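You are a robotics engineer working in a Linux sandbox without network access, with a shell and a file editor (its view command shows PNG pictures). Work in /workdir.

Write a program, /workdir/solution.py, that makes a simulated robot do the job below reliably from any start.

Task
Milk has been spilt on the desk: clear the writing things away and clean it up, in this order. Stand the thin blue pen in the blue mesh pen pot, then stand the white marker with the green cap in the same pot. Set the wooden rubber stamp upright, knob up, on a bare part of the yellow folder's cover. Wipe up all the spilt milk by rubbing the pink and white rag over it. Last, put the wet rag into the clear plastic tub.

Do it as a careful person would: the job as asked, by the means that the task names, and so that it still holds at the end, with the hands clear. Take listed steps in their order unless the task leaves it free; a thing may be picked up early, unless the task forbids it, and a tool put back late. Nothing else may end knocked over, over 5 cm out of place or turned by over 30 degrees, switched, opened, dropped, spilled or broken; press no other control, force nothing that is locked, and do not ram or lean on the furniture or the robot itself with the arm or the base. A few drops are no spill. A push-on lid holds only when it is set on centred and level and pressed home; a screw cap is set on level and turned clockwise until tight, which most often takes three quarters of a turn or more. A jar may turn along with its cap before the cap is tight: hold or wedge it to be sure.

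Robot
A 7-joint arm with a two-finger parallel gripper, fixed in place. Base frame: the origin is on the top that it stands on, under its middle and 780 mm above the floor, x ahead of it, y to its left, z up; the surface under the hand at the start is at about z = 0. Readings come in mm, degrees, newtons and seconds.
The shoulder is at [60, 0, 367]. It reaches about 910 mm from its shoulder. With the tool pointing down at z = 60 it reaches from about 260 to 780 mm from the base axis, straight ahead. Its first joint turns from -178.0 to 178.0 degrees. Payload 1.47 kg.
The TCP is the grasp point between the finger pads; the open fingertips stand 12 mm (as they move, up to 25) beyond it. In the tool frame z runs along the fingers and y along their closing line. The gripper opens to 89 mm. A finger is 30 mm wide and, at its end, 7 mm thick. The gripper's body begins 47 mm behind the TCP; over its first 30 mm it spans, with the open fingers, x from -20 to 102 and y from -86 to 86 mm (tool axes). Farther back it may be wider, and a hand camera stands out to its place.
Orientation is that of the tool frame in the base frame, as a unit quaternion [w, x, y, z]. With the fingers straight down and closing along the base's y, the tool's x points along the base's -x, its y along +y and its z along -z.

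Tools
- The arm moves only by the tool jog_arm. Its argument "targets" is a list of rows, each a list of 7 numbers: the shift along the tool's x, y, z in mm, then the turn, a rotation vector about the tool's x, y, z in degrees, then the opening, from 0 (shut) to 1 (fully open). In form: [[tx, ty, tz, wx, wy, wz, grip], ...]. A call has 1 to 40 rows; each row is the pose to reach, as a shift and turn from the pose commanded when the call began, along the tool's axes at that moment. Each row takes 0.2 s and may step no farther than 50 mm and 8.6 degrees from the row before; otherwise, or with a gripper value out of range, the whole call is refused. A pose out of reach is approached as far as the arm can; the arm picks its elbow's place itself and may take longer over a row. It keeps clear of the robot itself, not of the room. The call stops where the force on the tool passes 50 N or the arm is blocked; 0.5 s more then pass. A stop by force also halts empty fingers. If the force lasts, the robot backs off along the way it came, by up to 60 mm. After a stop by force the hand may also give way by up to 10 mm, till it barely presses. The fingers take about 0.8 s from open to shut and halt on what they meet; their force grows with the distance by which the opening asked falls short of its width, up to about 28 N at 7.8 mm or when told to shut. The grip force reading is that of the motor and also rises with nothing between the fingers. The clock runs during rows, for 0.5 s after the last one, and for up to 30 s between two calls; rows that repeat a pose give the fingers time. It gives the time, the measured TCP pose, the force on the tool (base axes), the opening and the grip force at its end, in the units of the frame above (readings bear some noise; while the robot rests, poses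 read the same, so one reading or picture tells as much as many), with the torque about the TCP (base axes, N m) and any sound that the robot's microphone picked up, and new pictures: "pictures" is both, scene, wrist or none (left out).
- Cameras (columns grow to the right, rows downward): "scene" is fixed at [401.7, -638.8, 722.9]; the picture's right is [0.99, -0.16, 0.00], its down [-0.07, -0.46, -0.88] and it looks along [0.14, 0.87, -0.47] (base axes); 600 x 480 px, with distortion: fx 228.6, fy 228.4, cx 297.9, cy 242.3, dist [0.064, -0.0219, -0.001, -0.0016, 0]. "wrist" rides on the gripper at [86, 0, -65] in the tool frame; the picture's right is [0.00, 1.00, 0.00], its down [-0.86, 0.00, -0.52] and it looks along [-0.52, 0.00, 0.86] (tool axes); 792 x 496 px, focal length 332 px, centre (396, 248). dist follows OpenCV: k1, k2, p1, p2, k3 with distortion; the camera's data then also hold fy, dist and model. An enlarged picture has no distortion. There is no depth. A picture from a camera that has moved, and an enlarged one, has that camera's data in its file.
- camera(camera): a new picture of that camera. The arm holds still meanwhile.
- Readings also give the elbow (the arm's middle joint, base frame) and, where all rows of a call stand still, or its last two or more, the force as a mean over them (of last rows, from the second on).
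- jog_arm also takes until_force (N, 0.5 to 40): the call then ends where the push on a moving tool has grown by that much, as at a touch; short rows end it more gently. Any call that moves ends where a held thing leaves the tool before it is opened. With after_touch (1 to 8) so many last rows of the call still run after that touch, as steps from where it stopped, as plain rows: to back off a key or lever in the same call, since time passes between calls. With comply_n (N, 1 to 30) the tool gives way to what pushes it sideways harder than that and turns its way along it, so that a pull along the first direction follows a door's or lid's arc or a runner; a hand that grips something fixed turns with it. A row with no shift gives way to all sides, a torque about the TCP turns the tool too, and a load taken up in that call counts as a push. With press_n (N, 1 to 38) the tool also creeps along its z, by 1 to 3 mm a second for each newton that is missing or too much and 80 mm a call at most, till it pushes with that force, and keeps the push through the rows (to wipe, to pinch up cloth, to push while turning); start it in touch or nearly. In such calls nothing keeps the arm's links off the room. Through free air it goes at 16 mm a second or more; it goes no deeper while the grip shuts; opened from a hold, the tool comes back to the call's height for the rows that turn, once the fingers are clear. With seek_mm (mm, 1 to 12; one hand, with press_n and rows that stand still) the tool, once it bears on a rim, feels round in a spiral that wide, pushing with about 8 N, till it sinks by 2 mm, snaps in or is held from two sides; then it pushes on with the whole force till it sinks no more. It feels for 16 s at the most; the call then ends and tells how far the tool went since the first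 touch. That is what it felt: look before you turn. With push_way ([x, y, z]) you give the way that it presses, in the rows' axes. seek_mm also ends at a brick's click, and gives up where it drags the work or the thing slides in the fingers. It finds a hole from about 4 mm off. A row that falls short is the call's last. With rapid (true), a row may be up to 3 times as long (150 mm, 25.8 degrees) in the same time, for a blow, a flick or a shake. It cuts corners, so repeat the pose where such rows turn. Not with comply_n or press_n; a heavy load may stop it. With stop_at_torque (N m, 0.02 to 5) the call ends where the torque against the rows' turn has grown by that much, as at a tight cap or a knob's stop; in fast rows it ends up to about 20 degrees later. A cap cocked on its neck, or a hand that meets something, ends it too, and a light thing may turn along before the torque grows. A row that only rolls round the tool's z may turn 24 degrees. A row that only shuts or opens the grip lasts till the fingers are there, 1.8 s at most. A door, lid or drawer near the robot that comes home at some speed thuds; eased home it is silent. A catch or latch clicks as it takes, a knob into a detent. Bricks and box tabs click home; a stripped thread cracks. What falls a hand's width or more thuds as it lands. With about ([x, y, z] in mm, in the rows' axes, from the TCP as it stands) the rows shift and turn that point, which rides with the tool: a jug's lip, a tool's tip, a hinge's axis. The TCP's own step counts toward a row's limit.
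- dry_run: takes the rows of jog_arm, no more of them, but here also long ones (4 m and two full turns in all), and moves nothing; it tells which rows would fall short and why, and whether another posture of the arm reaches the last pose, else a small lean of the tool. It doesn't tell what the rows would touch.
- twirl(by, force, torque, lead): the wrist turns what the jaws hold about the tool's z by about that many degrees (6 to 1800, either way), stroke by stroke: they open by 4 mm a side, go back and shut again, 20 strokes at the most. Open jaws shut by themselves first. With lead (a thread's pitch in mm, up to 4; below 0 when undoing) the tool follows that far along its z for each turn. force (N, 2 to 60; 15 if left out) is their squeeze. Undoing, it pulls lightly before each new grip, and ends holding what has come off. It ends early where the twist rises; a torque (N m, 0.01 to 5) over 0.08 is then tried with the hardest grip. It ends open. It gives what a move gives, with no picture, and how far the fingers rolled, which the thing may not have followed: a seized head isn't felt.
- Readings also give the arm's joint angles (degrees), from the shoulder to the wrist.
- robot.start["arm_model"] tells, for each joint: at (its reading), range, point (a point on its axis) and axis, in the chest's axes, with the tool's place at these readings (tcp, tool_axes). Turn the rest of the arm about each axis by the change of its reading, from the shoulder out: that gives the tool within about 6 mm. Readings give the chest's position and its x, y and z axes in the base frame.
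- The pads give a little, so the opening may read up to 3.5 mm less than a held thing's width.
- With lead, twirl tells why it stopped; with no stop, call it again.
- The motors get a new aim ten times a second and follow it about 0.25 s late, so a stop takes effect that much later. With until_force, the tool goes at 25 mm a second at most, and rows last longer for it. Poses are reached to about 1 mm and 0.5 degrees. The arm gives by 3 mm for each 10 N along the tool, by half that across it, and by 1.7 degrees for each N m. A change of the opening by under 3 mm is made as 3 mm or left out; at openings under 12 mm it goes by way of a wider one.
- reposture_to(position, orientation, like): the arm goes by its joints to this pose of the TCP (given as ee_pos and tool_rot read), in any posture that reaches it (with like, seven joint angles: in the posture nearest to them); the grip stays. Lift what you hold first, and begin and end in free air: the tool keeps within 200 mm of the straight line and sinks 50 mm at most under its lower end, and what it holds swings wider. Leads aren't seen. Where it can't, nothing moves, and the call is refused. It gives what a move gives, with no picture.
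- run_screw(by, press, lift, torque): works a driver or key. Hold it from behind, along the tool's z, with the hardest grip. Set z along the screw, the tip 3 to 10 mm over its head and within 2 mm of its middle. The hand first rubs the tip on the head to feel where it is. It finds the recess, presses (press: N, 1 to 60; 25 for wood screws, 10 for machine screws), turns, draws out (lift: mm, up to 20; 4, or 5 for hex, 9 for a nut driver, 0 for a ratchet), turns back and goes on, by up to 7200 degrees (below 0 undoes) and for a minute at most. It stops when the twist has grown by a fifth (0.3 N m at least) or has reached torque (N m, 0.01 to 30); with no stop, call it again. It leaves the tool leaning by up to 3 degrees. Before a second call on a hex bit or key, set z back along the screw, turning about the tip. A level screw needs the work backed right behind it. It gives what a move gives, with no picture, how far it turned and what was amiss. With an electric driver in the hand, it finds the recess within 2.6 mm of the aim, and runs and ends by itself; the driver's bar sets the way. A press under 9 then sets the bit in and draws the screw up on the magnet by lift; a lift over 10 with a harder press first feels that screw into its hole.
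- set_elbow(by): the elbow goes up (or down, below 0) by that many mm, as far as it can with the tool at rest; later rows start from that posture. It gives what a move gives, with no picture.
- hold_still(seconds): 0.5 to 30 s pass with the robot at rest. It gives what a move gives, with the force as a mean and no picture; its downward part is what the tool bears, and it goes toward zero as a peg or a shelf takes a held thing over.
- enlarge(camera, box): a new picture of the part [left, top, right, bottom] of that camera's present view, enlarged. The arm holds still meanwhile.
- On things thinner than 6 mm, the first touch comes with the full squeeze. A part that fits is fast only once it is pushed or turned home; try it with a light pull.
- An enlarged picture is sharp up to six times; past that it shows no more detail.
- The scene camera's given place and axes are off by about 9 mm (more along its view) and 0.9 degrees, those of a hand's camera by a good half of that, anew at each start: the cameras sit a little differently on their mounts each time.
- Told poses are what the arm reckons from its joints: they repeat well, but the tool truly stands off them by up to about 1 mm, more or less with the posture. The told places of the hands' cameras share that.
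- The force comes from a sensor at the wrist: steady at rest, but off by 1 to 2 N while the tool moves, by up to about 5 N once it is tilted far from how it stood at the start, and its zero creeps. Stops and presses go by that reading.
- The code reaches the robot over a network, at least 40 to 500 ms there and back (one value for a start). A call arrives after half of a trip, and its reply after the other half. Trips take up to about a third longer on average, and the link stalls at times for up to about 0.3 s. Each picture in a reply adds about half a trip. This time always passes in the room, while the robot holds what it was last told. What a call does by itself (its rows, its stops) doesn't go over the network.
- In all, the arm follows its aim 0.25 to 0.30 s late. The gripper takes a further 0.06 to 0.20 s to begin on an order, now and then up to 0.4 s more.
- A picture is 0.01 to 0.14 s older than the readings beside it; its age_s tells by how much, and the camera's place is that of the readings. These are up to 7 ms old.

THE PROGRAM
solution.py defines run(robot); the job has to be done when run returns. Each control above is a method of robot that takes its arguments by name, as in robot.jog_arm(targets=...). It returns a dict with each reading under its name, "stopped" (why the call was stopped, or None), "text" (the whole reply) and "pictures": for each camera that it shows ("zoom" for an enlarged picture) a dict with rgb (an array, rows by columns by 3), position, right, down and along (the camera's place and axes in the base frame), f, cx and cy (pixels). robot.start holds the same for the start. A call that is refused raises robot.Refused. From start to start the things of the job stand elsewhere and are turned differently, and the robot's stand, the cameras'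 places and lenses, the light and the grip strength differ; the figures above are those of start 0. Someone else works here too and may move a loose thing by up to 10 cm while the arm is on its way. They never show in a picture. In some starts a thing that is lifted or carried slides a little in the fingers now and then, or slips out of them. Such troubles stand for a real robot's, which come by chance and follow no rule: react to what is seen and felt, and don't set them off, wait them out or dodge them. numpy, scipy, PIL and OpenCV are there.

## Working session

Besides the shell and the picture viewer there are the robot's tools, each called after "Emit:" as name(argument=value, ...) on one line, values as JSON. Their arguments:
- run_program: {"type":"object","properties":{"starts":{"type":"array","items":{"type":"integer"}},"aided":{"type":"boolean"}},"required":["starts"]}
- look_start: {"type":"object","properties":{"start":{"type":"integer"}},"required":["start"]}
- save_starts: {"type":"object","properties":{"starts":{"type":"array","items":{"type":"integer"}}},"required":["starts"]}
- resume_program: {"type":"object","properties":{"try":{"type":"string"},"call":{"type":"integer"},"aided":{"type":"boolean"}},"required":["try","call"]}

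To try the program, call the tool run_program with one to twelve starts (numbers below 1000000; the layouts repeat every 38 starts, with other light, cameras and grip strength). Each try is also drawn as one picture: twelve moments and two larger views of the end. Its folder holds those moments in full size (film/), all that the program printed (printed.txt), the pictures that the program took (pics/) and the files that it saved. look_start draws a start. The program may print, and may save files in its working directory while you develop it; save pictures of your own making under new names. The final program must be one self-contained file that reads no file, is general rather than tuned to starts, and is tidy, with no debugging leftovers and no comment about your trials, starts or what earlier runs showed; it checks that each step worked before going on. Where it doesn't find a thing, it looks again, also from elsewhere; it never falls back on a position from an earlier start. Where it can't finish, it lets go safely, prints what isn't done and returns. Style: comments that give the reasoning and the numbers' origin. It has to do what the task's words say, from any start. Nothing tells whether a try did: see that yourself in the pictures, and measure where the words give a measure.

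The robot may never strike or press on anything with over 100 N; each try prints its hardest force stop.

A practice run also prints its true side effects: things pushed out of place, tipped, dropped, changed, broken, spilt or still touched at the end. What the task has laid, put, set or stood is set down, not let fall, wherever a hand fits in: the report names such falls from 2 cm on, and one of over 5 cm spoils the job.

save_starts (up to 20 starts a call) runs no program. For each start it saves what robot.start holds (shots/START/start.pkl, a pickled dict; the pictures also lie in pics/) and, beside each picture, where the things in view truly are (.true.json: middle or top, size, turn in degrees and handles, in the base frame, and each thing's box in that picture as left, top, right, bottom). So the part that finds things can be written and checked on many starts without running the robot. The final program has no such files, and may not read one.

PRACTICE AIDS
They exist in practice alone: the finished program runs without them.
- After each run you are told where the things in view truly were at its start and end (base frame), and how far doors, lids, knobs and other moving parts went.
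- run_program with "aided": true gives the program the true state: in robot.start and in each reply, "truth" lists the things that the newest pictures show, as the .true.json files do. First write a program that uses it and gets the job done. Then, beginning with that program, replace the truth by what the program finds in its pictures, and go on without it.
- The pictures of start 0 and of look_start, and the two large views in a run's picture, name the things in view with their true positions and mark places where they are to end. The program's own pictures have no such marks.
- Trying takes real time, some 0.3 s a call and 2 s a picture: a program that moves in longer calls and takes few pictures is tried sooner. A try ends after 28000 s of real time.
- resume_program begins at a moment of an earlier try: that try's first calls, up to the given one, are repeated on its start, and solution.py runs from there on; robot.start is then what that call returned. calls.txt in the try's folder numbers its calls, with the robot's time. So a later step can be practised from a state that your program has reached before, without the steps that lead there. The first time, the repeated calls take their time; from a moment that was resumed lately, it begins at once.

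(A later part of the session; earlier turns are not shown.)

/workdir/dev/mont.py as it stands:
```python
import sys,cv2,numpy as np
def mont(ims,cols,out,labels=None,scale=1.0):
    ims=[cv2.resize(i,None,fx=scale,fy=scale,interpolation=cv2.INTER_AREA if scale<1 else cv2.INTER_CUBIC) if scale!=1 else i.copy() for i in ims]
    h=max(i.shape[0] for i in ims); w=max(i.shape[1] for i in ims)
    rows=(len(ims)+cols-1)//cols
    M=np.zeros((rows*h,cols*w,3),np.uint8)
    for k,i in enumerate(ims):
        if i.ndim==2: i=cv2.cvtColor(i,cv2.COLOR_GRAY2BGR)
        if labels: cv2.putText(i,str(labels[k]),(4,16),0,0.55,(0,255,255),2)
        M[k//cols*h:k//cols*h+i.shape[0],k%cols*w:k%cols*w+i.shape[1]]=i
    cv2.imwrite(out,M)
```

View /workdir/tmp/m0.png

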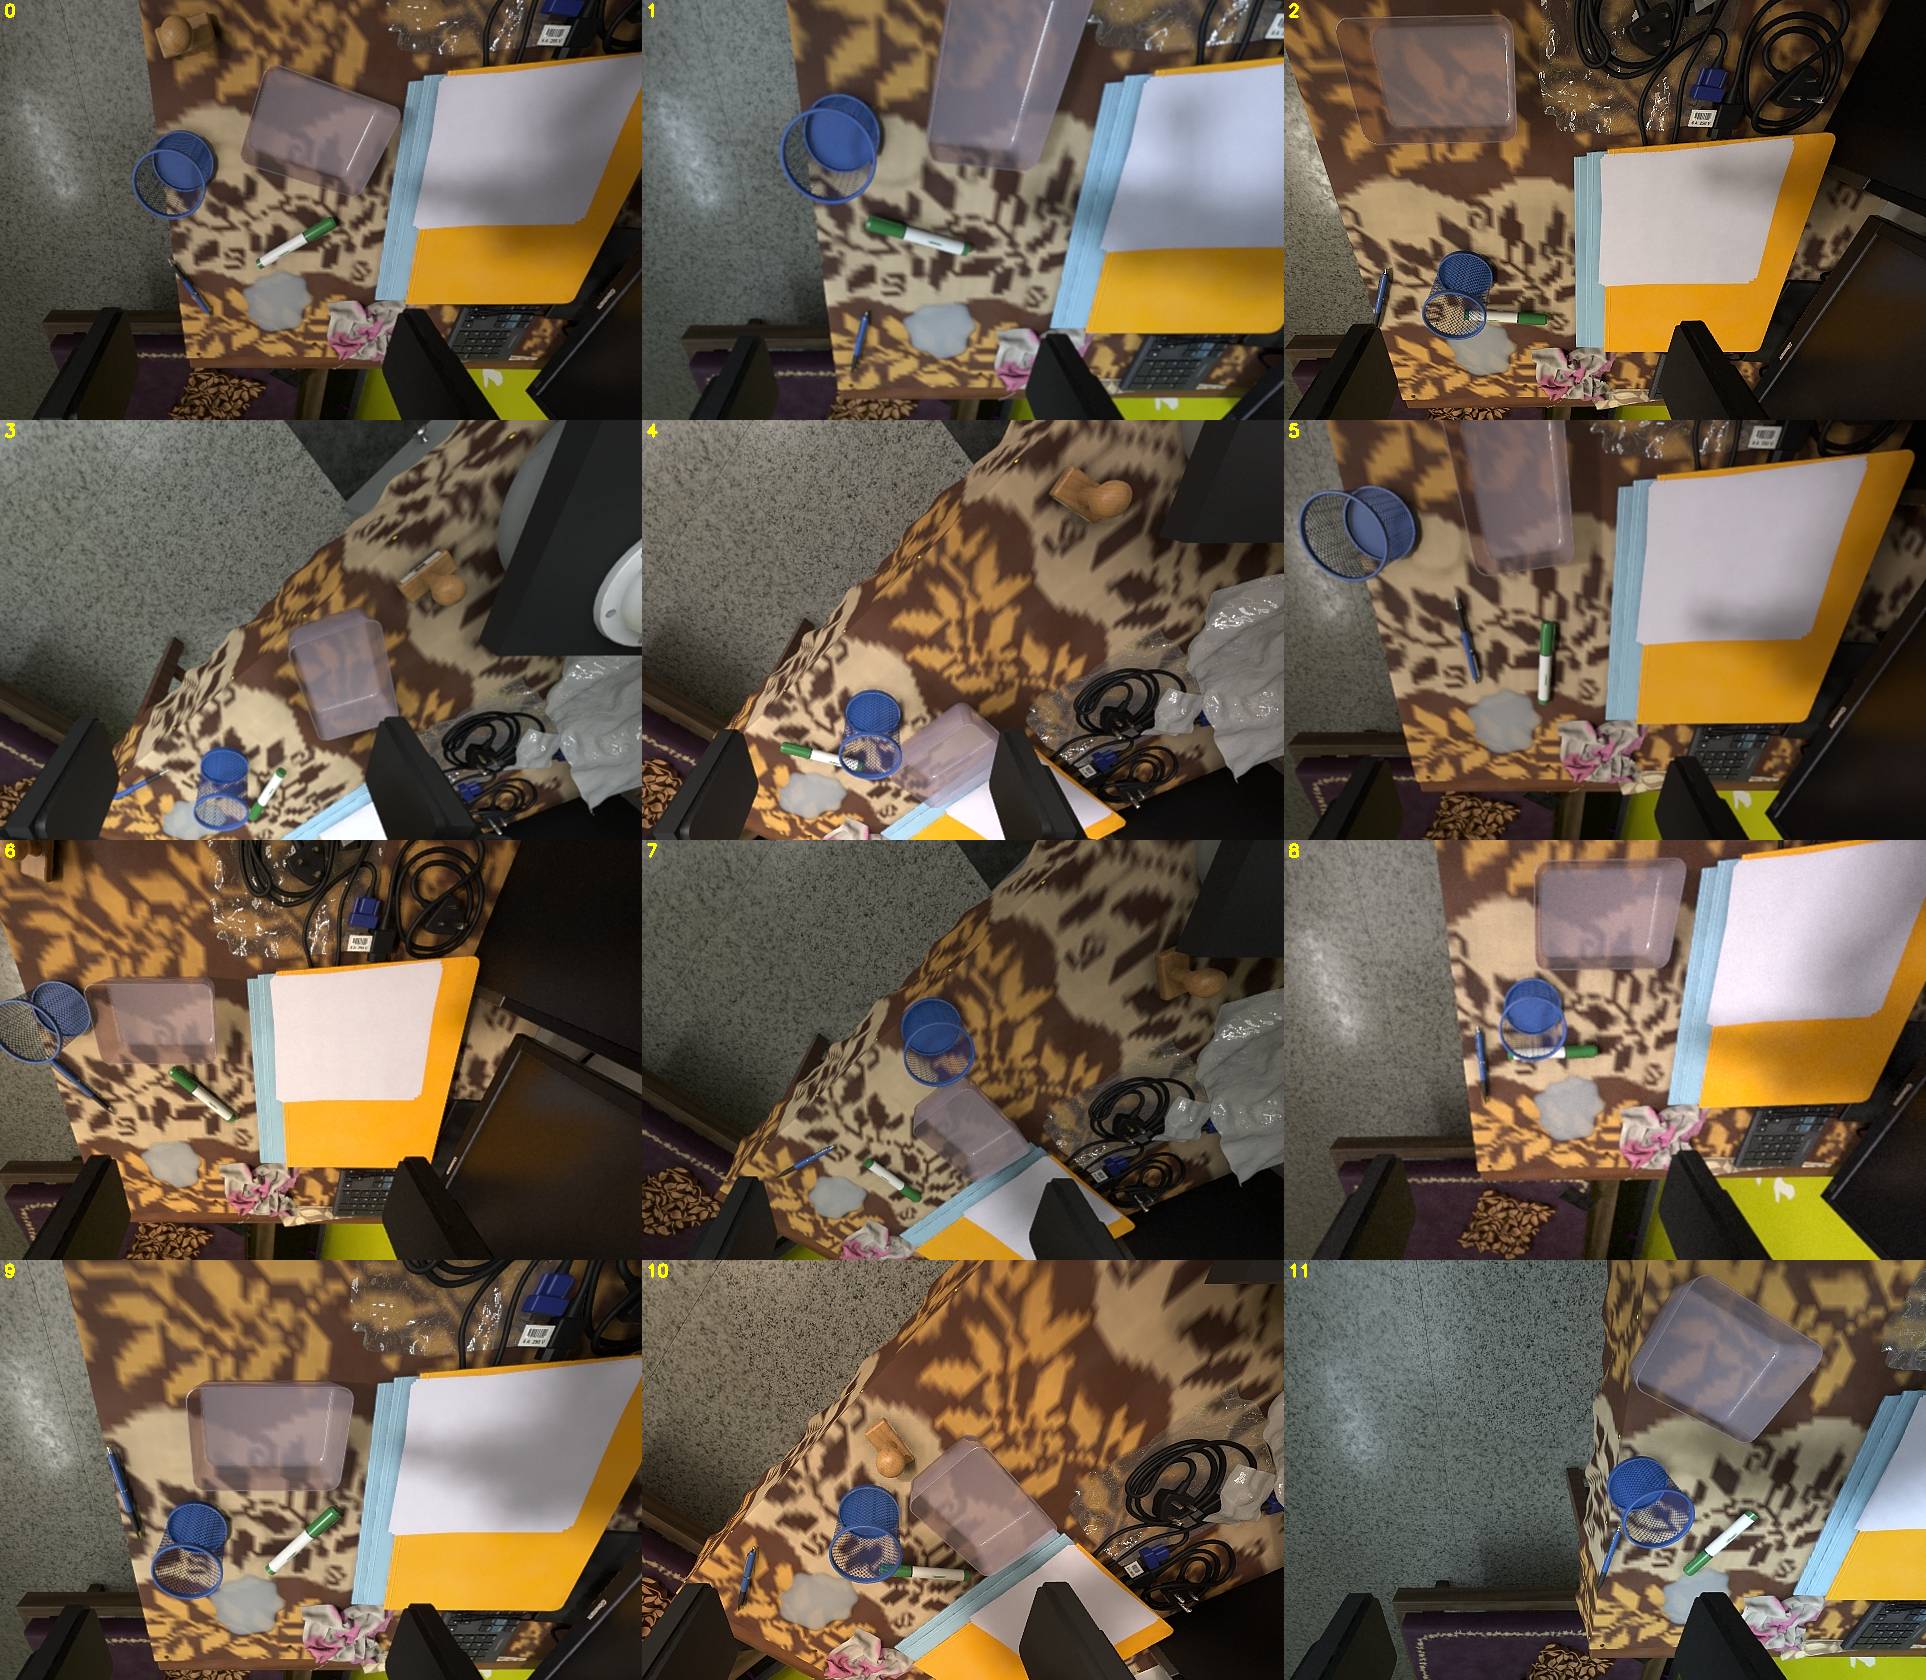

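View /workdir/tmp/m12.png

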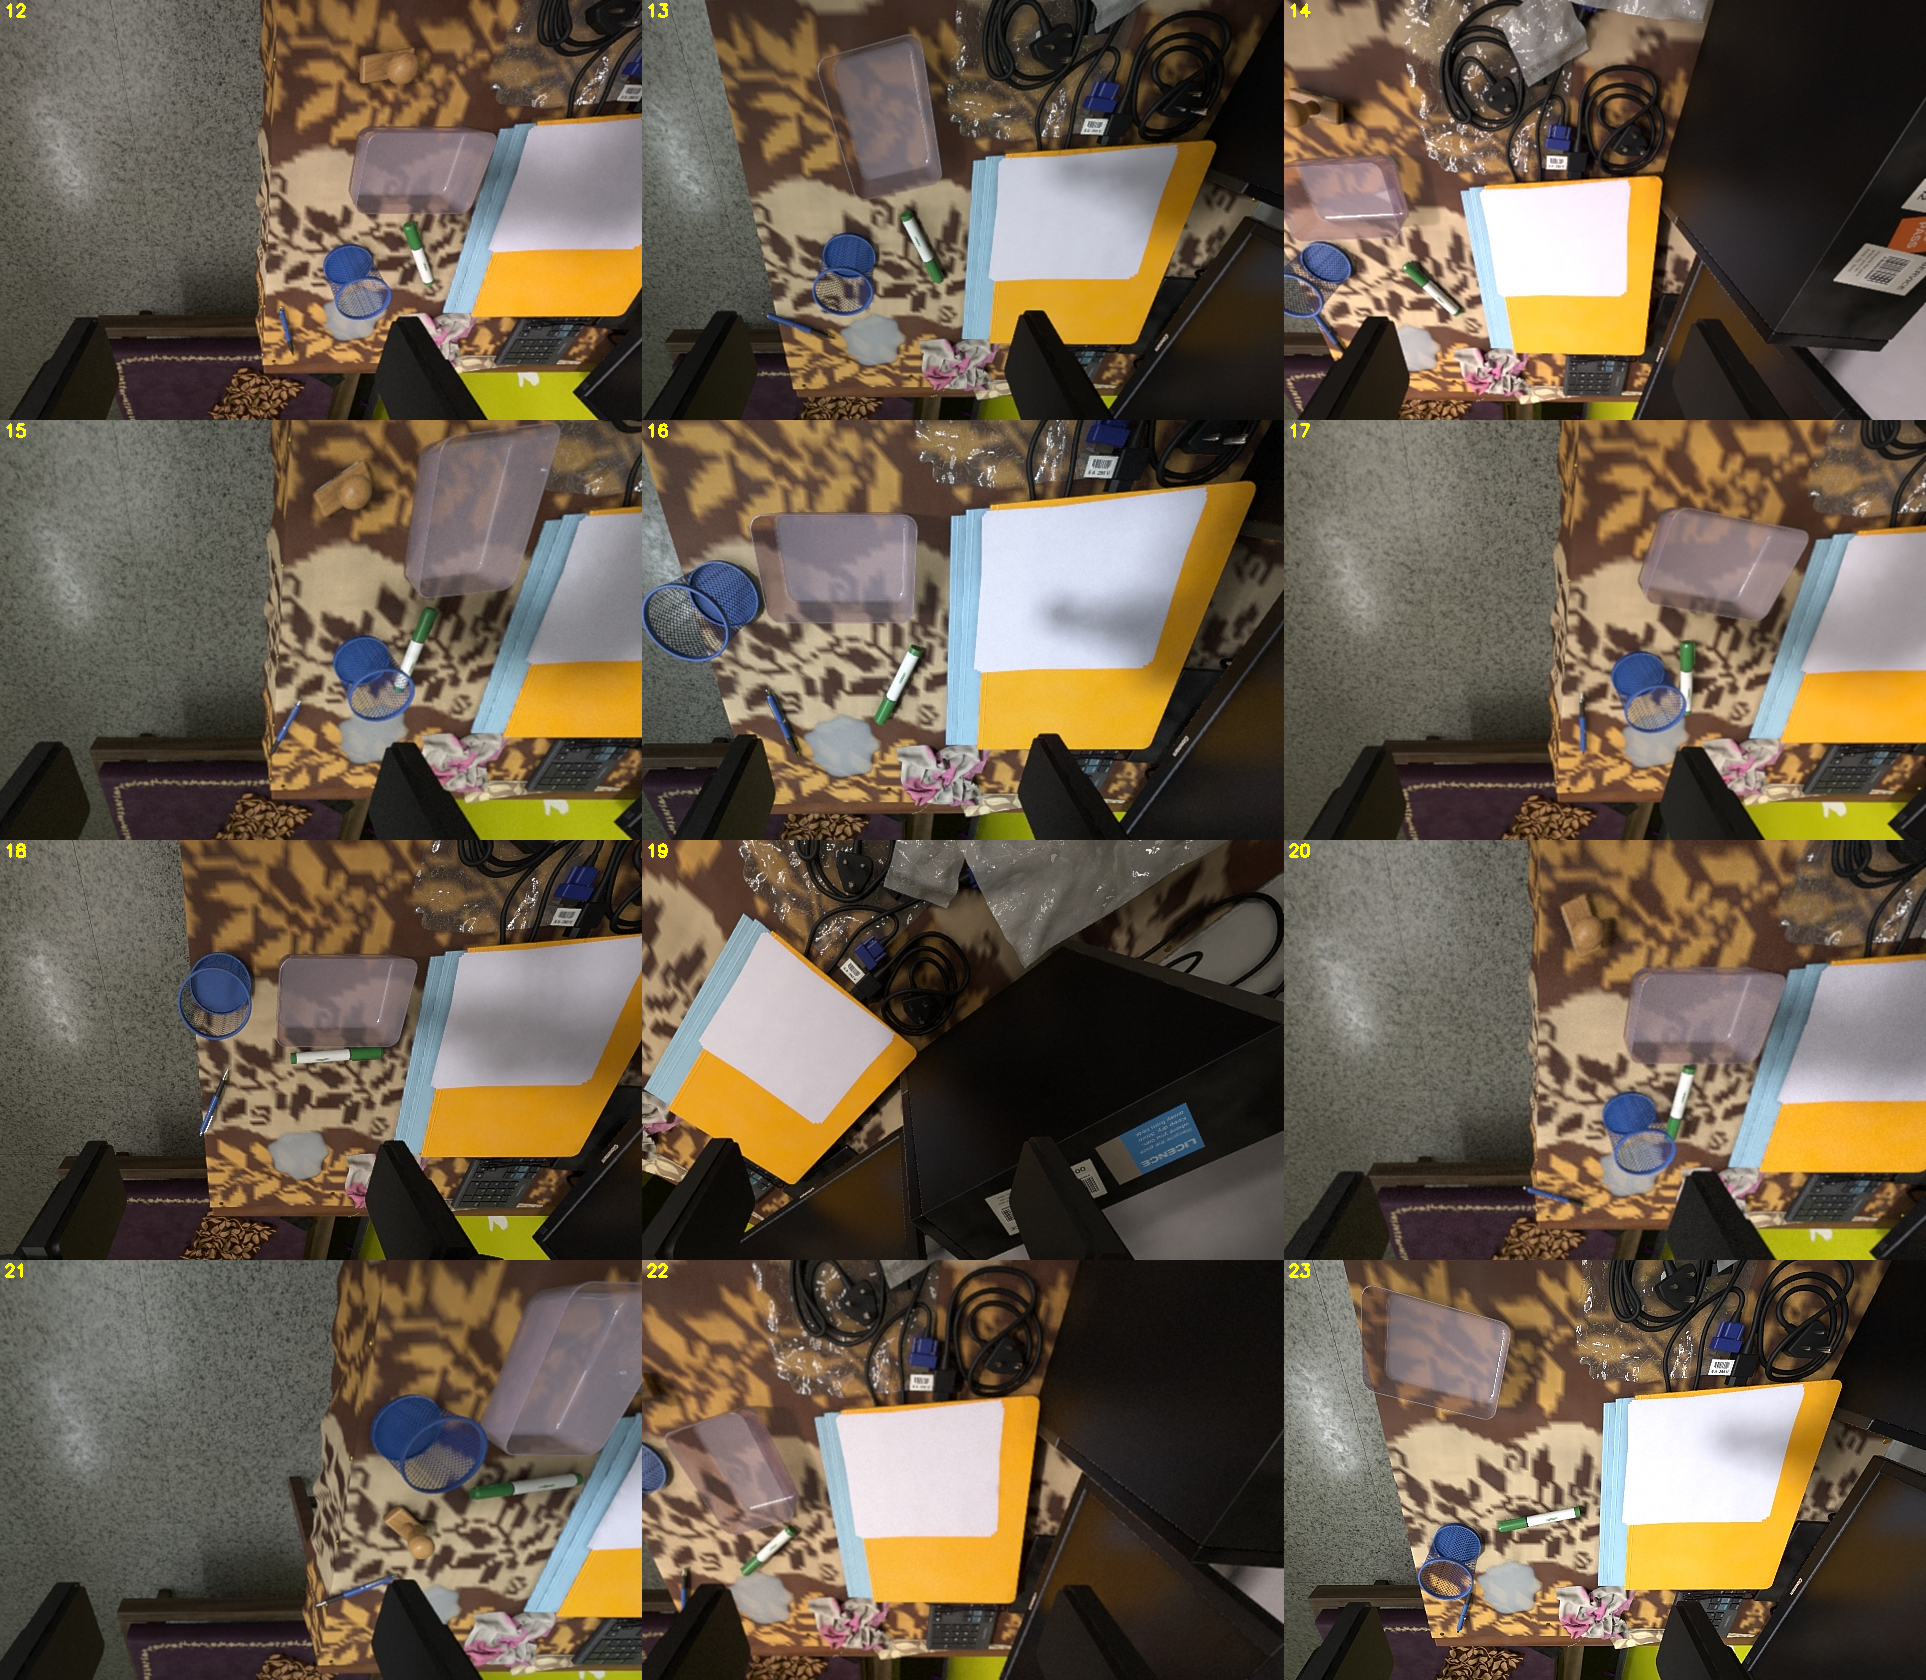

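View /workdir/tmp/m24.png

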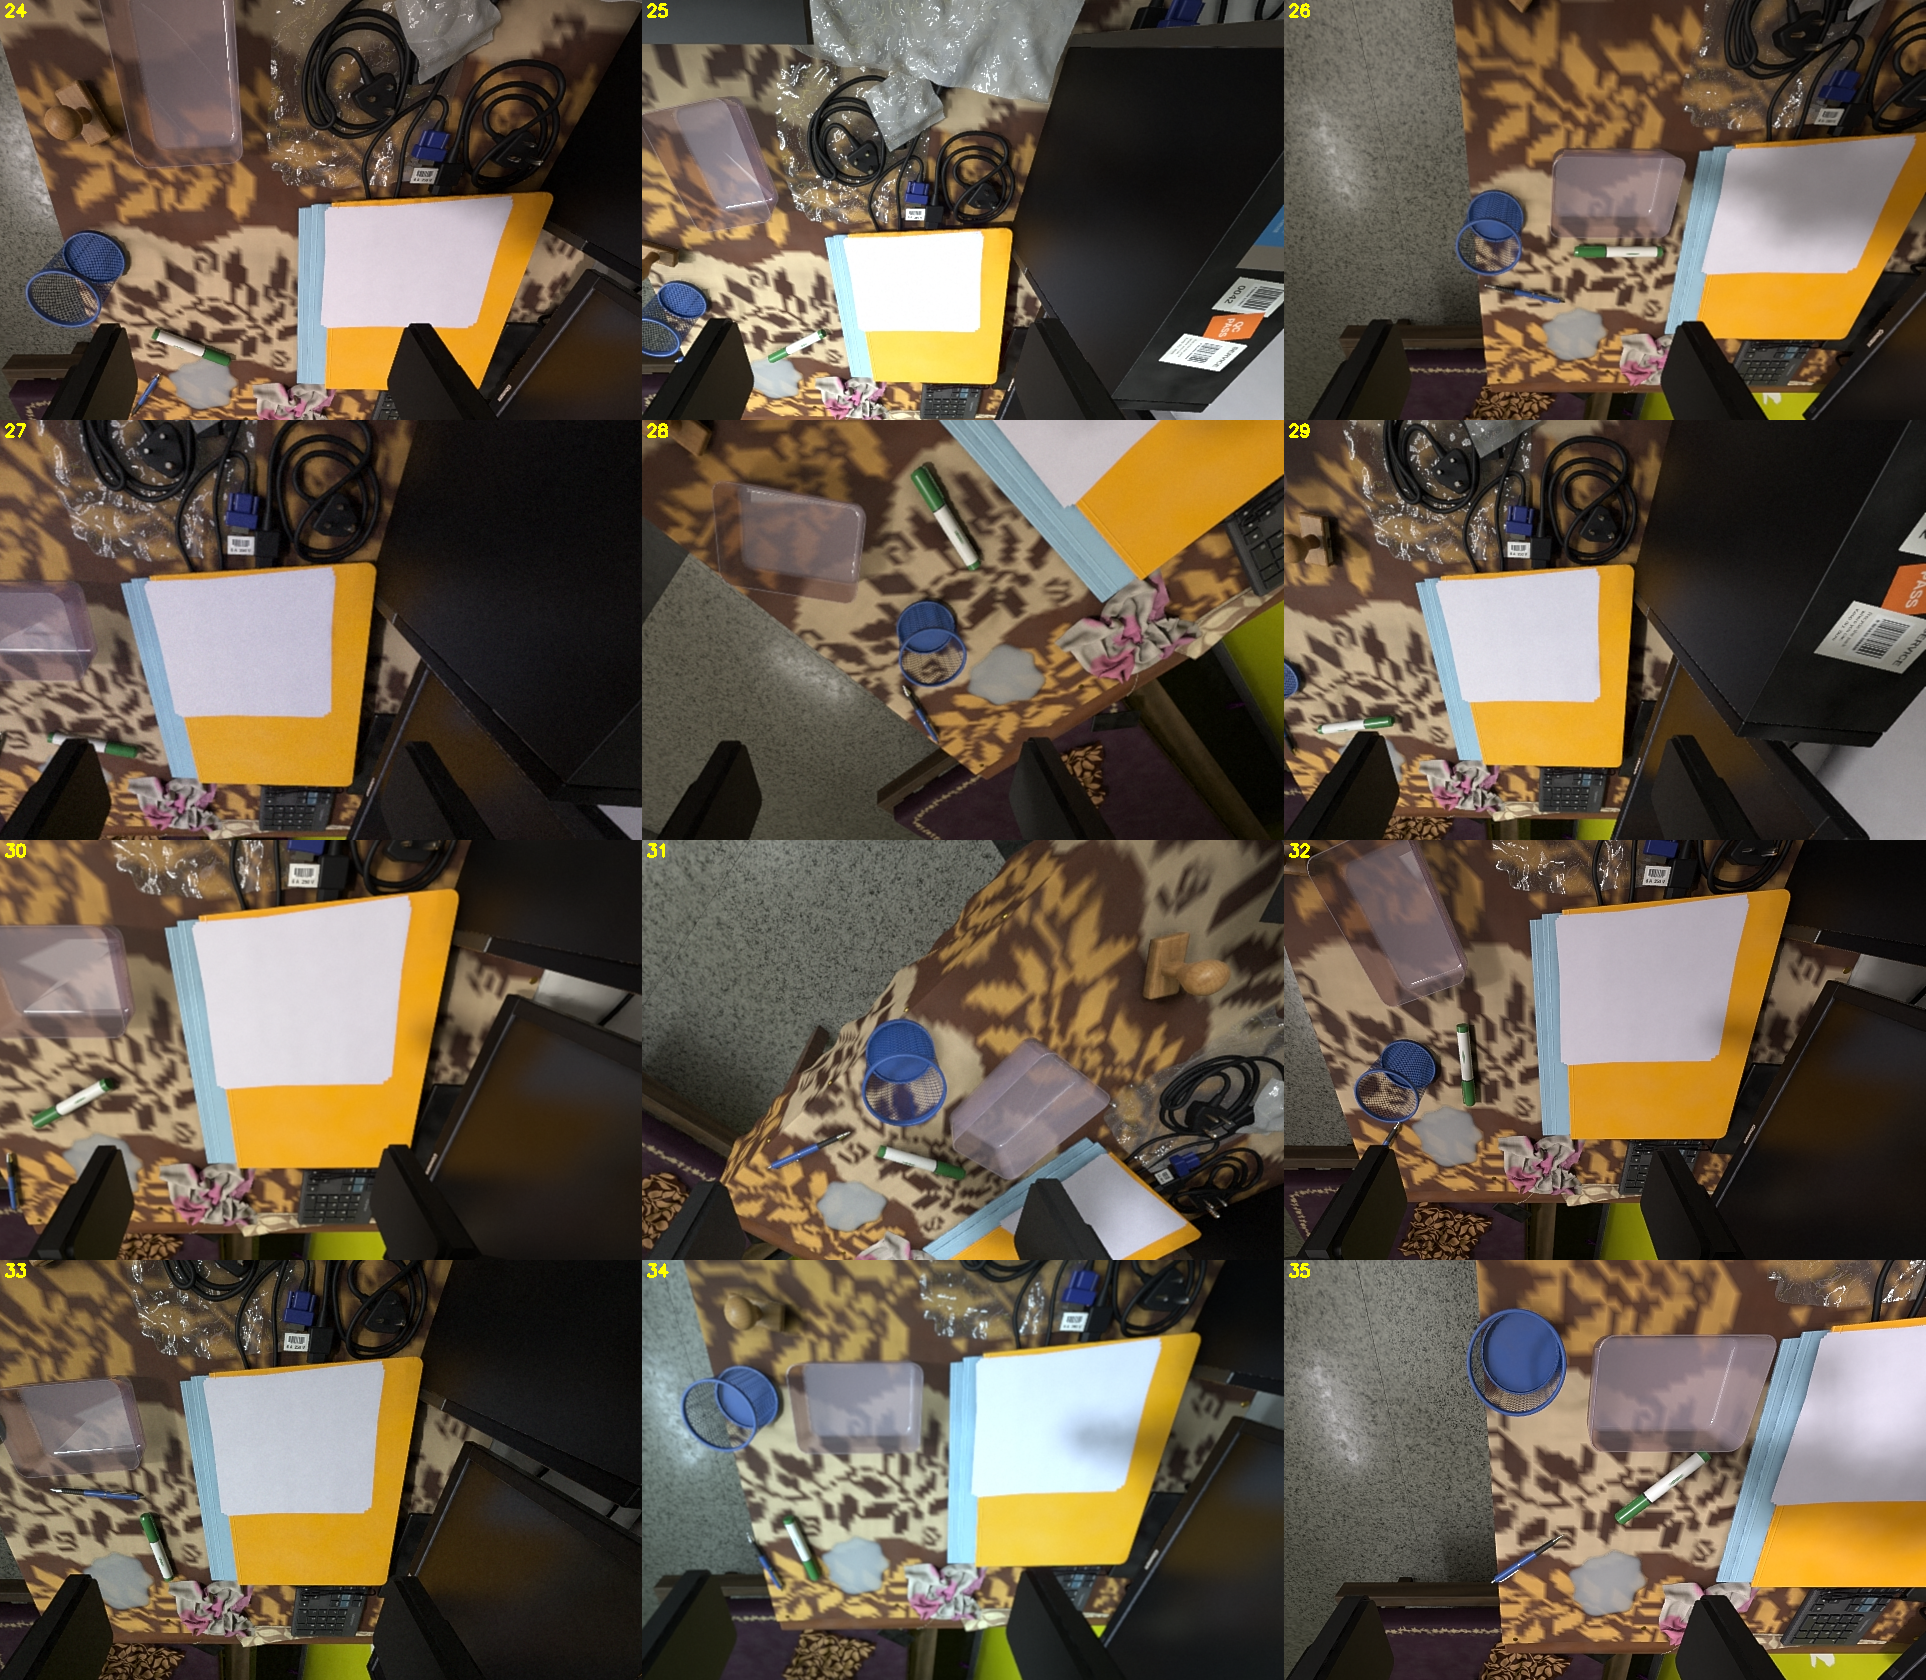

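```bash
cd /workdir; python3 - <<'E'
import sys; sys.path.insert(0,'dev')
from mont import *
import json,pickle
allth={}
for i in range(38):
    th={}
    for c in('scene','wrist'):
        for t in json.load(open(f'shots/{i}/pics/000_{c}.true.json'))['things']: th[t['name']]=t
    f=th['yellow folder']
    if f['centre'][:2]==[553,370]:
        for n,t in th.items():
            if n not in allth: allth[n]=t
for n,t in allth.items(): print({k:v for k,v in t.items() if k!='box'})
for i in [0,1,3,8,28,32,34]:
    d=pickle.load(open(f'shots/{i}/start.pkl','rb'))
    p=d['pictures']['scene']; w=d['pictures']['wrist']
    print(i,d['tool_rot'],d['joint angles'],p['position'],p['along'],p['f'],w['f'],w.get('dist'),w['rgb'].shape,p['rgb'].shape)
ids=[1,3,28,35]
mont([cv2.imread(f'shots/{i}/pics/000_scene.png') for i in ids],2,'tmp/s.png',ids,1.3)
E
```

```text
{'name': 'pen', 'centre': [776.0, -81.0, 5.0], 'size': [142.0, 12.0, 10.0], 'yaw': -13.0, 'tilt': 0, 'foot_top_z': [0.0, 10.0]}
{'name': 'pen pot', 'centre': [451.0, -81.0, 49.0], 'size': [80.0, 80.0, 98.0], 'yaw': -82.0, 'tilt': 0, 'foot_top_z': [0.0, 98.0]}
{'name': 'marker pen', 'centre': [575.0, 7.0, 9.0], 'size': [135.0, 20.0, 18.0], 'yaw': -108.0, 'tilt': 0, 'foot_top_z': [0.0, 18.0]}
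{'name': 'rubber stamp', 'centre': [248.0, -3.0, 39.0], 'size': [62.0, 32.0, 78.0], 'yaw': -13.0, 'tilt': 0, 'foot_top_z': [0.0, 78.0], 'handles': [[248.0, -3.0, 61.0]]}
{'name': 'yellow folder', 'centre': [553.0, 370.0, 25.0], 'size': [350.0, 249.0, 1.0], 'yaw': 6.0, 'tilt': 6, 'foot_top_z': [11.0, 40.0]}
{'name': 'pink rag', 'centre': [817.0, 219.0, 8.0], 'corners': [[892.0, 296.0, 5.0], [740.0, 297.0, 1.0], [751.0, 137.0, 1.0], [883.0, 173.0, 13.0]], 'top_z': 28.0, 'own_corners': [[751.0, 137.0, 1.0], [873.0, 185.0, 1.0], [892.0, 296.0, 5.0], [740.0, 297.0, 1.0]], 'lies_open': 0.46}
{'name': 'clear tub', 'centre': [391.0, 68.0, 30.0], 'size': [110.0, 160.0, 60.0], 'yaw': 84.0, 'tilt': 0, 'foot_top_z': [0.0, 60.0]}
{'name': 'near lead plug', 'centre': [267.0, 259.0, 20.0], 'size': [42.0, 56.0, 39.0], 'yaw': 125.0, 'tilt': 180, 'foot_top_z': [0.0, 39.0]}
{'name': 'near power lead', 'centre': [246.0, 236.0, 6.0], 'corners': [[185.0, 298.0, 8.0], [187.0, 229.0, 5.0], [293.0, 193.0, 4.0], [306.0, 267.0, 9.0]], 'top_z': 15.0}
{'name': 'crumpled plastic bag', 'centre': [262.0, 246.0, 4.0], 'corners': [[366.0, 330.0, 1.0], [165.0, 335.0, 0.0], [159.0, 159.0, 7.0], [353.0, 156.0, 5.0]], 'top_z': 21.0, 'own_corners': [[159.0, 159.0, 7.0], [348.0, 169.0, 0.0], [366.0, 330.0, 1.0], [166.0, 328.0, 0.0]], 'lies_open': 0.8}
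{'name': 'video lead', 'centre': [446.0, 307.0, 4.0], 'corners': [[188.0, 357.0, 7.0], [188.0, 357.0, 7.0], [677.0, 297.0, 3.0], [681.0, 325.0, 3.0]], 'top_z': 11.0}
{'name': 'near video lead plug', 'centre': [319.0, 337.0, 8.0], 'size': [33.0, 15.0, 49.0], 'yaw': -98.0, 'tilt': 90, 'foot_top_z': [0.0, 15.0]}
{'name': 'top paper sheet', 'centre': [485.0, 339.0, 26.0], 'corners': [[572.0, 454.0, 37.0], [377.0, 433.0, 35.0], [399.0, 224.0, 14.0], [594.0, 244.0, 16.0]], 'top_z': 37.0, 'own_corners': [[399.0, 224.0, 14.0], [594.0, 244.0, 16.0], [572.0, 454.0, 37.0], [377.0, 433.0, 35.0]], 'lies_open': 1.0}
{'name': 'middle paper sheet', 'centre': [485.0, 340.0, 26.0], 'corners': [[567.0, 458.0, 37.0], [373.0, 431.0, 35.0], [402.0, 222.0, 14.0], [596.0, 248.0, 17.0]], 'top_z': 37.0, 'own_corners': [[402.0, 222.0, 14.0], [596.0, 248.0, 17.0], [567.0, 458.0, 37.0], [373.0, 431.0, 35.0]], 'lies_open': 1.0}
{'name': 'bottom paper sheet', 'centre': [487.0, 338.0, 25.0], 'corners': [[578.0, 450.0, 36.0], [382.0, 436.0, 35.0], [396.0, 226.0, 14.0], [592.0, 239.0, 15.0]], 'top_z': 36.0, 'own_corners': [[396.0, 226.0, 14.0], [592.0, 239.0, 15.0], [578.0, 450.0, 36.0], [382.0, 436.0, 35.0]], 'lies_open': 1.0}
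{'name': 'near lead connector', 'centre': [232.0, 304.0, 9.0], 'size': [28.0, 18.0, 55.0], 'yaw': -84.0, 'tilt': 90, 'foot_top_z': [0.0, 18.0]}
{'name': 'lower blue folder cover', 'centre': [562.0, 324.0, 16.0], 'handles': [[654.0, 446.0, 28.0]], 'moves': 'turns', 'axis': [1.0, 0.07, 0.01], 'pivot': [571.0, 206.0, 4.0], 'now': -0.0, 'shut_open': [0.0, 178.0]}
{'name': 'lower blue folder', 'centre': [563.0, 323.0, 14.0], 'size': [338.0, 240.0, 1.0], 'yaw': 4.0, 'tilt': 6, 'foot_top_z': [0.0, 27.0]}
{'name': 'upper blue folder cover', 'centre': [555.0, 339.0, 21.0], 'handles': [[646.0, 461.0, 33.0]], 'moves': 'turns', 'axis': [1.0, 0.08, 0.01], 'pivot': [565.0, 221.0, 8.0], 'now': -0.0, 'shut_open': [0.0, 178.0]}
{'name': 'upper blue folder', 'centre': [556.0, 338.0, 19.0], 'size': [338.0, 240.0, 1.0], 'yaw': 4.0, 'tilt': 6, 'foot_top_z': [5.0, 32.0]}
{'name': 'far lead connector', 'centre': [351.0, 349.0, 9.0], 'size': [56.0, 18.0, 55.0], 'yaw': -92.0, 'tilt': 90, 'foot_top_z': [0.0, 18.0]}
{'name': 'computer case', 'centre': [275.0, 544.0, 145.0], 'size': [291.0, 93.0, 290.0], 'yaw': -5.0, 'tilt': 0, 'foot_top_z': [0.0, 290.0]}
{'name': 'small bubble wrap scrap', 'centre': [205.0, 315.0, 18.0], 'corners': [[219.0, 368.0, 7.0], [152.0, 331.0, 3.0], [190.0, 261.0, 10.0], [258.0, 296.0, 29.0]], 'top_z': 35.0, 'own_corners': [[190.0, 261.0, 10.0], [258.0, 296.0, 29.0], [219.0, 368.0, 7.0], [152.0, 331.0, 3.0]], 'lies_open': 0.95}
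{'name': 'far video lead plug', 'centre': [167.0, 365.0, 7.0], 'size': [33.0, 15.0, 49.0], 'yaw': 68.0, 'tilt': 91, 'foot_top_z': [0.0, 15.0]}
{'name': 'large bubble wrap', 'centre': [61.0, 333.0, 25.0], 'corners': [[-22.0, 514.0, 58.0], [-53.0, 180.0, 62.0], [127.0, 154.0, 40.0], [196.0, 481.0, 50.0]], 'top_z': 62.0, 'own_corners': [[-53.0, 180.0, 62.0], [127.0, 154.0, 40.0], [196.0, 481.0, 50.0], [-22.0, 514.0, 58.0]], 'lies_open': 0.86}
{'name': 'yellow folder cover', 'centre': [553.0, 371.0, 27.0], 'handles': [[641.0, 499.0, 40.0]], 'moves': 'turns', 'axis': [1.0, 0.1, 0.01], 'pivot': [565.0, 249.0, 15.0], 'now': -0.0, 'shut_open': [0.0, 178.0]}
0 [0.0, 0.0, 1.0, 0.0] [89.6, -35.3, -71.6, 113.2, -33.7, 81.1, -152.4] [ 401.7 -638.8  722.9] [ 0.1386  0.873  -0.4676] 228.6 332.1 None (496, 792, 3) (480, 600, 3)
1 [0.0, -0.001, 1.0, 0.0] [84.4, 61.5, -111.7, 126.9, 54.7, 88.5, 132.3] [ 225.2 -491.3  721.1] [ 0.4064  0.6809 -0.6093] 291.8 332.1 None (496, 792, 3) (480, 600, 3)
3 [0.0, 0.001, 1.0, 0.0] [-95.2, -14.5, 3.6, 131.3, 1.0, 63.2, 88.0] [ 396.2 -496.5  717.2] [-0.3001  0.2747 -0.9135] 220.9 332.1 None (496, 792, 3) (480, 600, 3)
8 [0.0, 0.0, 1.0, -0.001] [88.4, -34.5, -70.6, 109.1, -32.5, 84.8, -155.2] [ 396.6 -492.   724.3] [-0.2723  0.6248 -0.7318] 245.0 332.1 None (496, 792, 3) (480, 600, 3)
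28 [0.0, 0.0, 1.0, 0.0] [51.7, -6.6, 6.0, 115.7, 0.7, 70.8, -122.5] [ 399.8 -489.2  722.1] [-0.0092  0.8479 -0.5301] 252.2 332.1 None (496, 792, 3) (480, 600, 3)
32 [0.001, 0.0, 1.0, 0.001] [60.5, -18.6, -27.7, 124.2, -8.9, 72.5, -143.2] [ 402.3 -639.3  722.2] [ 0.1852  0.8361 -0.5164] 305.3 332.1 None (496, 792, 3) (480, 600, 3)
34 [0.0, 0.0, 1.0, 0.0] [66.5, -39.4, -35.3, 130.4, -21.7, 83.9, -139.8] [ 222.5 -489.3  562.4] [ 0.1931  0.8377 -0.5108] 303.5 332.1 None (496, 792, 3) (480, 600, 3)
```

View /workdir/tmp/s.png

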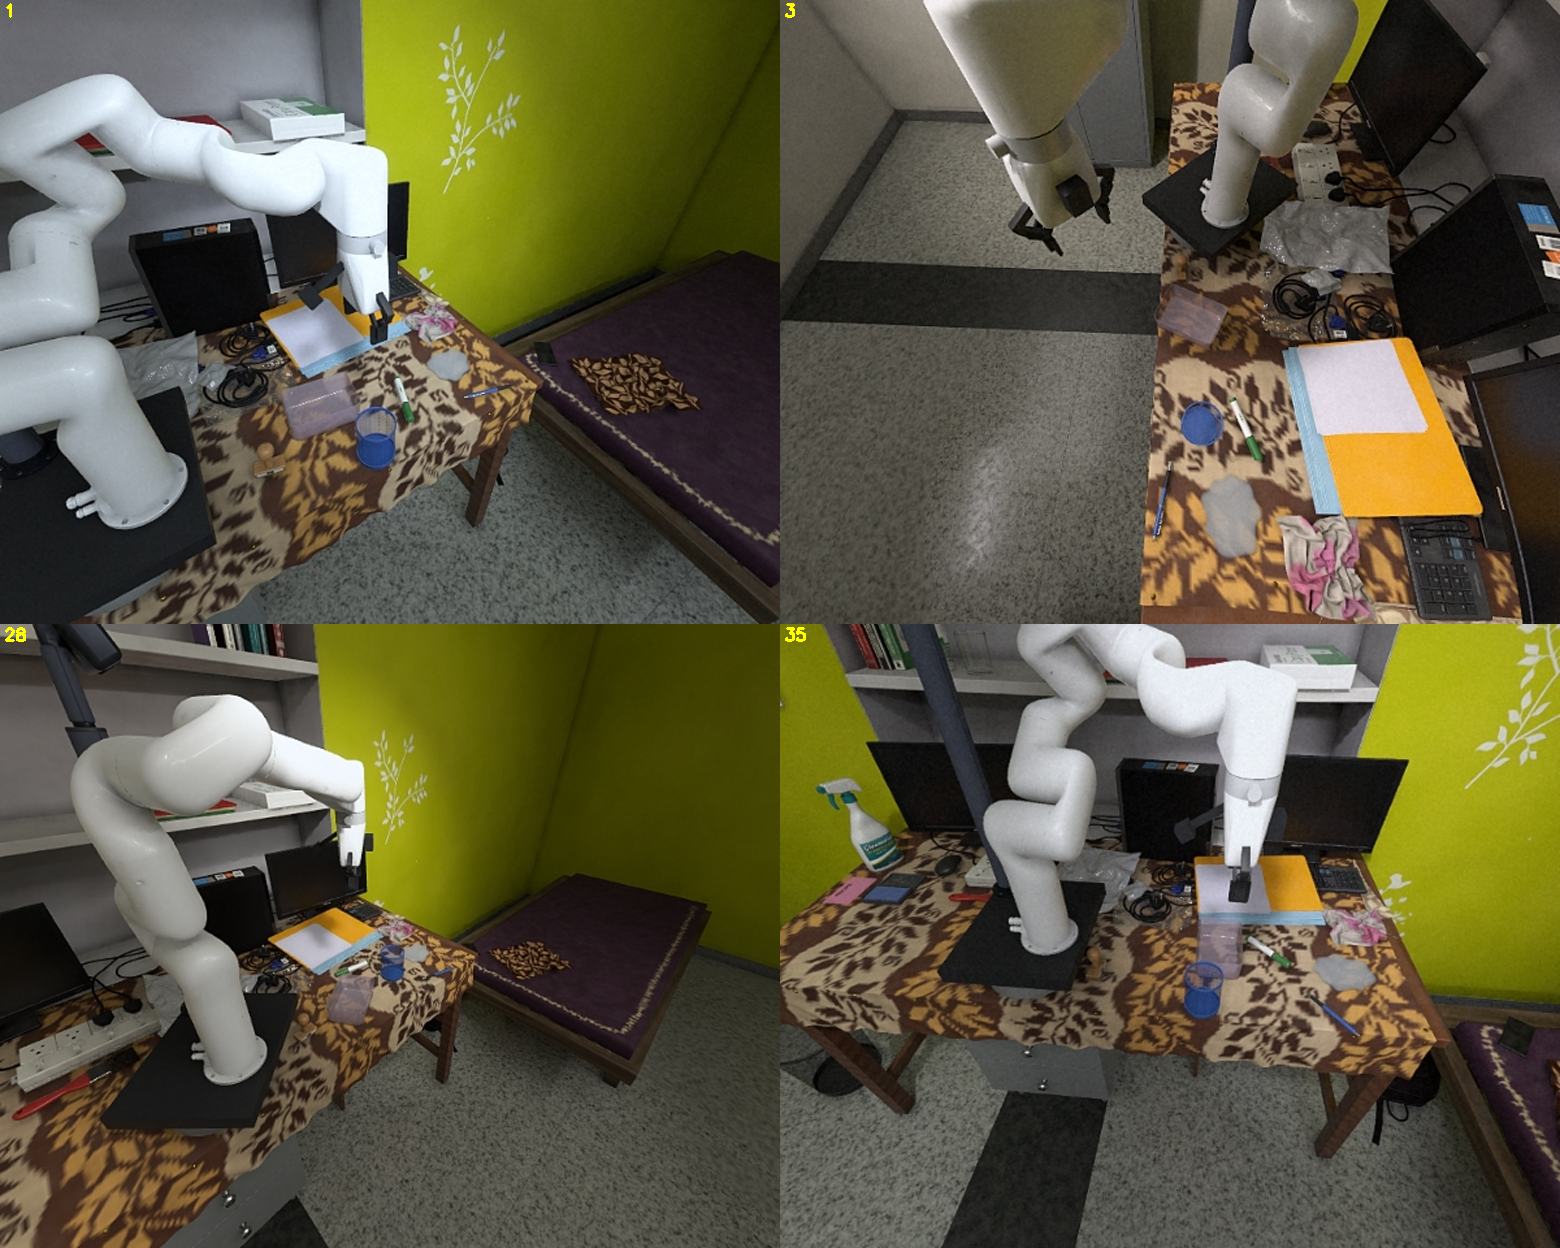

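```bash
cd /workdir; cat > dev/kin0.py <<'E'
import numpy as np,pickle
from scipy.spatial.transform import Rotation as Ro
def load(i): return pickle.load(open(f'/workdir/shots/{i}/start.pkl','rb'))
class Arm:
    def __init__(s,st):
        m=st['arm_model']; c=np.array(st['chest position'])
        s.at=np.array(m['at']); s.rng=np.array(m['range']); s.P=np.array(m['point'])+c
        s.A=np.array(m['axis']); s.A/=np.linalg.norm(s.A,axis=1)[:,None]
        s.tcp=np.array(m['tcp'])+c; s.R=np.array(m['tool_axes']).T
    def fk(s,q):
        R=np.eye(3); t=np.zeros(3); P=[];A=[]
        for k in range(7):
            P.append(R@s.P[k]+t); A.append(R@s.A[k])
            Rk=Ro.from_rotvec(s.A[k]*np.radians(q[k]-s.at[k])).as_matrix()
            t=t+R@(s.P[k]-Rk@s.P[k]); R=R@Rk
        return R@s.tcp+t,R@s.R,np.array(P),np.array(A)
if __name__=='__main__':
    np.set_printoptions(precision=2,suppress=True)
    for i in (0,1,3,28):
        a=Arm(load(i))
        p,R,P,A=a.fk([0,0,0,180,0,0,0]); print(i,p,R.ravel()); print(np.c_[P,A])
    a=Arm(load(0))
    for i in range(0,38,4):
        s=load(i); p,R,P,A=a.fk(s['joint angles']); print(i,p-s['ee_pos'],P[3]-s['elbow'],s['joint angles'])
E
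python3 dev/kin0.py
```

```text
0 [266.17   0.09  70.85] [ 1.  0. -0.  0. -1.  0. -0. -0. -1.]
[[ 60.2    0.   367.1    0.     0.     1.  ]
 [ 60.2    0.   367.1    0.     1.     0.  ]
 [ 60.23  -0.02 660.1   -0.     0.     1.  ]
 [112.73  -0.01 660.1   -0.     1.     0.  ]
 [190.2    0.   317.62  -0.     0.    -1.  ]
 [190.2    0.   317.62  -0.     1.    -0.  ]
 [266.19   0.01 220.65  -0.     0.    -1.  ]]
1 [266.11  -0.    70.76] [ 1.  0.  0.  0. -1.  0.  0. -0. -1.]
[[ 60.2   -0.1  367.     0.     0.     1.  ]
 [ 60.2   -0.1  367.    -0.     1.     0.  ]
 [ 60.13  -0.06 660.04  -0.    -0.     1.  ]
 [112.7   -0.01 660.08  -0.     1.    -0.  ]
 [190.14  -0.   317.6    0.     0.    -1.  ]
 [190.14  -0.   317.6   -0.     1.     0.  ]
 [266.12   0.02 220.56   0.     0.    -1.  ]]
3 [266.15  -0.    70.64] [ 1. -0. -0. -0. -1.  0. -0. -0. -1.]
[[ 60.2    0.   367.     0.     0.     1.  ]
 [ 60.2    0.   367.     0.     1.     0.  ]
 [ 60.23  -0.02 660.07   0.     0.     1.  ]
 [112.71   0.03 660.03   0.     1.     0.  ]
 [190.17  -0.05 317.45  -0.    -0.    -1.  ]
 [190.17  -0.05 317.45   0.     1.     0.  ]
 [266.1   -0.01 220.44  -0.     0.    -1.  ]]
28 [266.11  -0.01  70.61] [ 1. -0.  0. -0. -1. -0.  0.  0. -1.]
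[[ 60.1    0.   366.9    0.     0.     1.  ]
 [ 60.1    0.   366.9   -0.     1.     0.  ]
 [ 60.12  -0.02 659.93   0.    -0.     1.  ]
 [112.6   -0.03 659.94   0.     1.     0.  ]
 [190.08   0.02 317.4    0.    -0.    -1.  ]
 [190.08   0.02 317.4    0.     1.     0.  ]
 [266.13  -0.01 220.41   0.    -0.    -1.  ]]
0 [ 0.33  0.09 -0.17] [-0.26  0.09 -0.27] [89.6, -35.3, -71.6, 113.2, -33.7, 81.1, -152.4]
4 [ 0.27 -0.25  0.11] [ 0.39 -0.69 -0.33] [-79.5, -11.4, 4.9, 129.2, 1.1, 62.2, 104.8]
8 [0.01 0.51 0.55] [0.38 0.02 0.57] [88.4, -34.5, -70.6, 109.1, -32.5, 84.8, -155.2]
12 [0.15 0.67 0.01] [ 0.2   0.17 -0.33] [-50.1, -14.8, 23.7, 116.8, 6.1, 76.8, 151.5]
16 [-0.    0.11  0.64] [-0.47 -0.45 -0.39] [94.5, -35.4, -65.2, 127.5, -33.5, 72.3, -134.6]
20 [0.12 0.36 0.08] [ 0.53  0.44 -0.14] [-27.9, -23.5, 5.1, 131.2, 2.2, 72.3, 155.9]
24 [-0.32  0.07 -0.04] [ 0.39  0.4  -0.2 ] [67.3, -34.5, -38.7, 141.1, -22.3, 68.7, -137.7]
28 [ 0.68 -0.11  0.3 ] [ 0.29 -0.11  0.06] [51.7, -6.6, 6.0, 115.7, 0.7, 70.8, -122.5]
32 [ 0.26 -0.62  0.17] [ 0.24  0.01 -0.47] [60.5, -18.6, -27.7, 124.2, -8.9, 72.5, -143.2]
36 [0.09 0.12 0.15] [ 0.41 -0.22  0.48] [-93.6, -50.2, 63.8, 121.7, 43.7, 87.3, 136.1]
```

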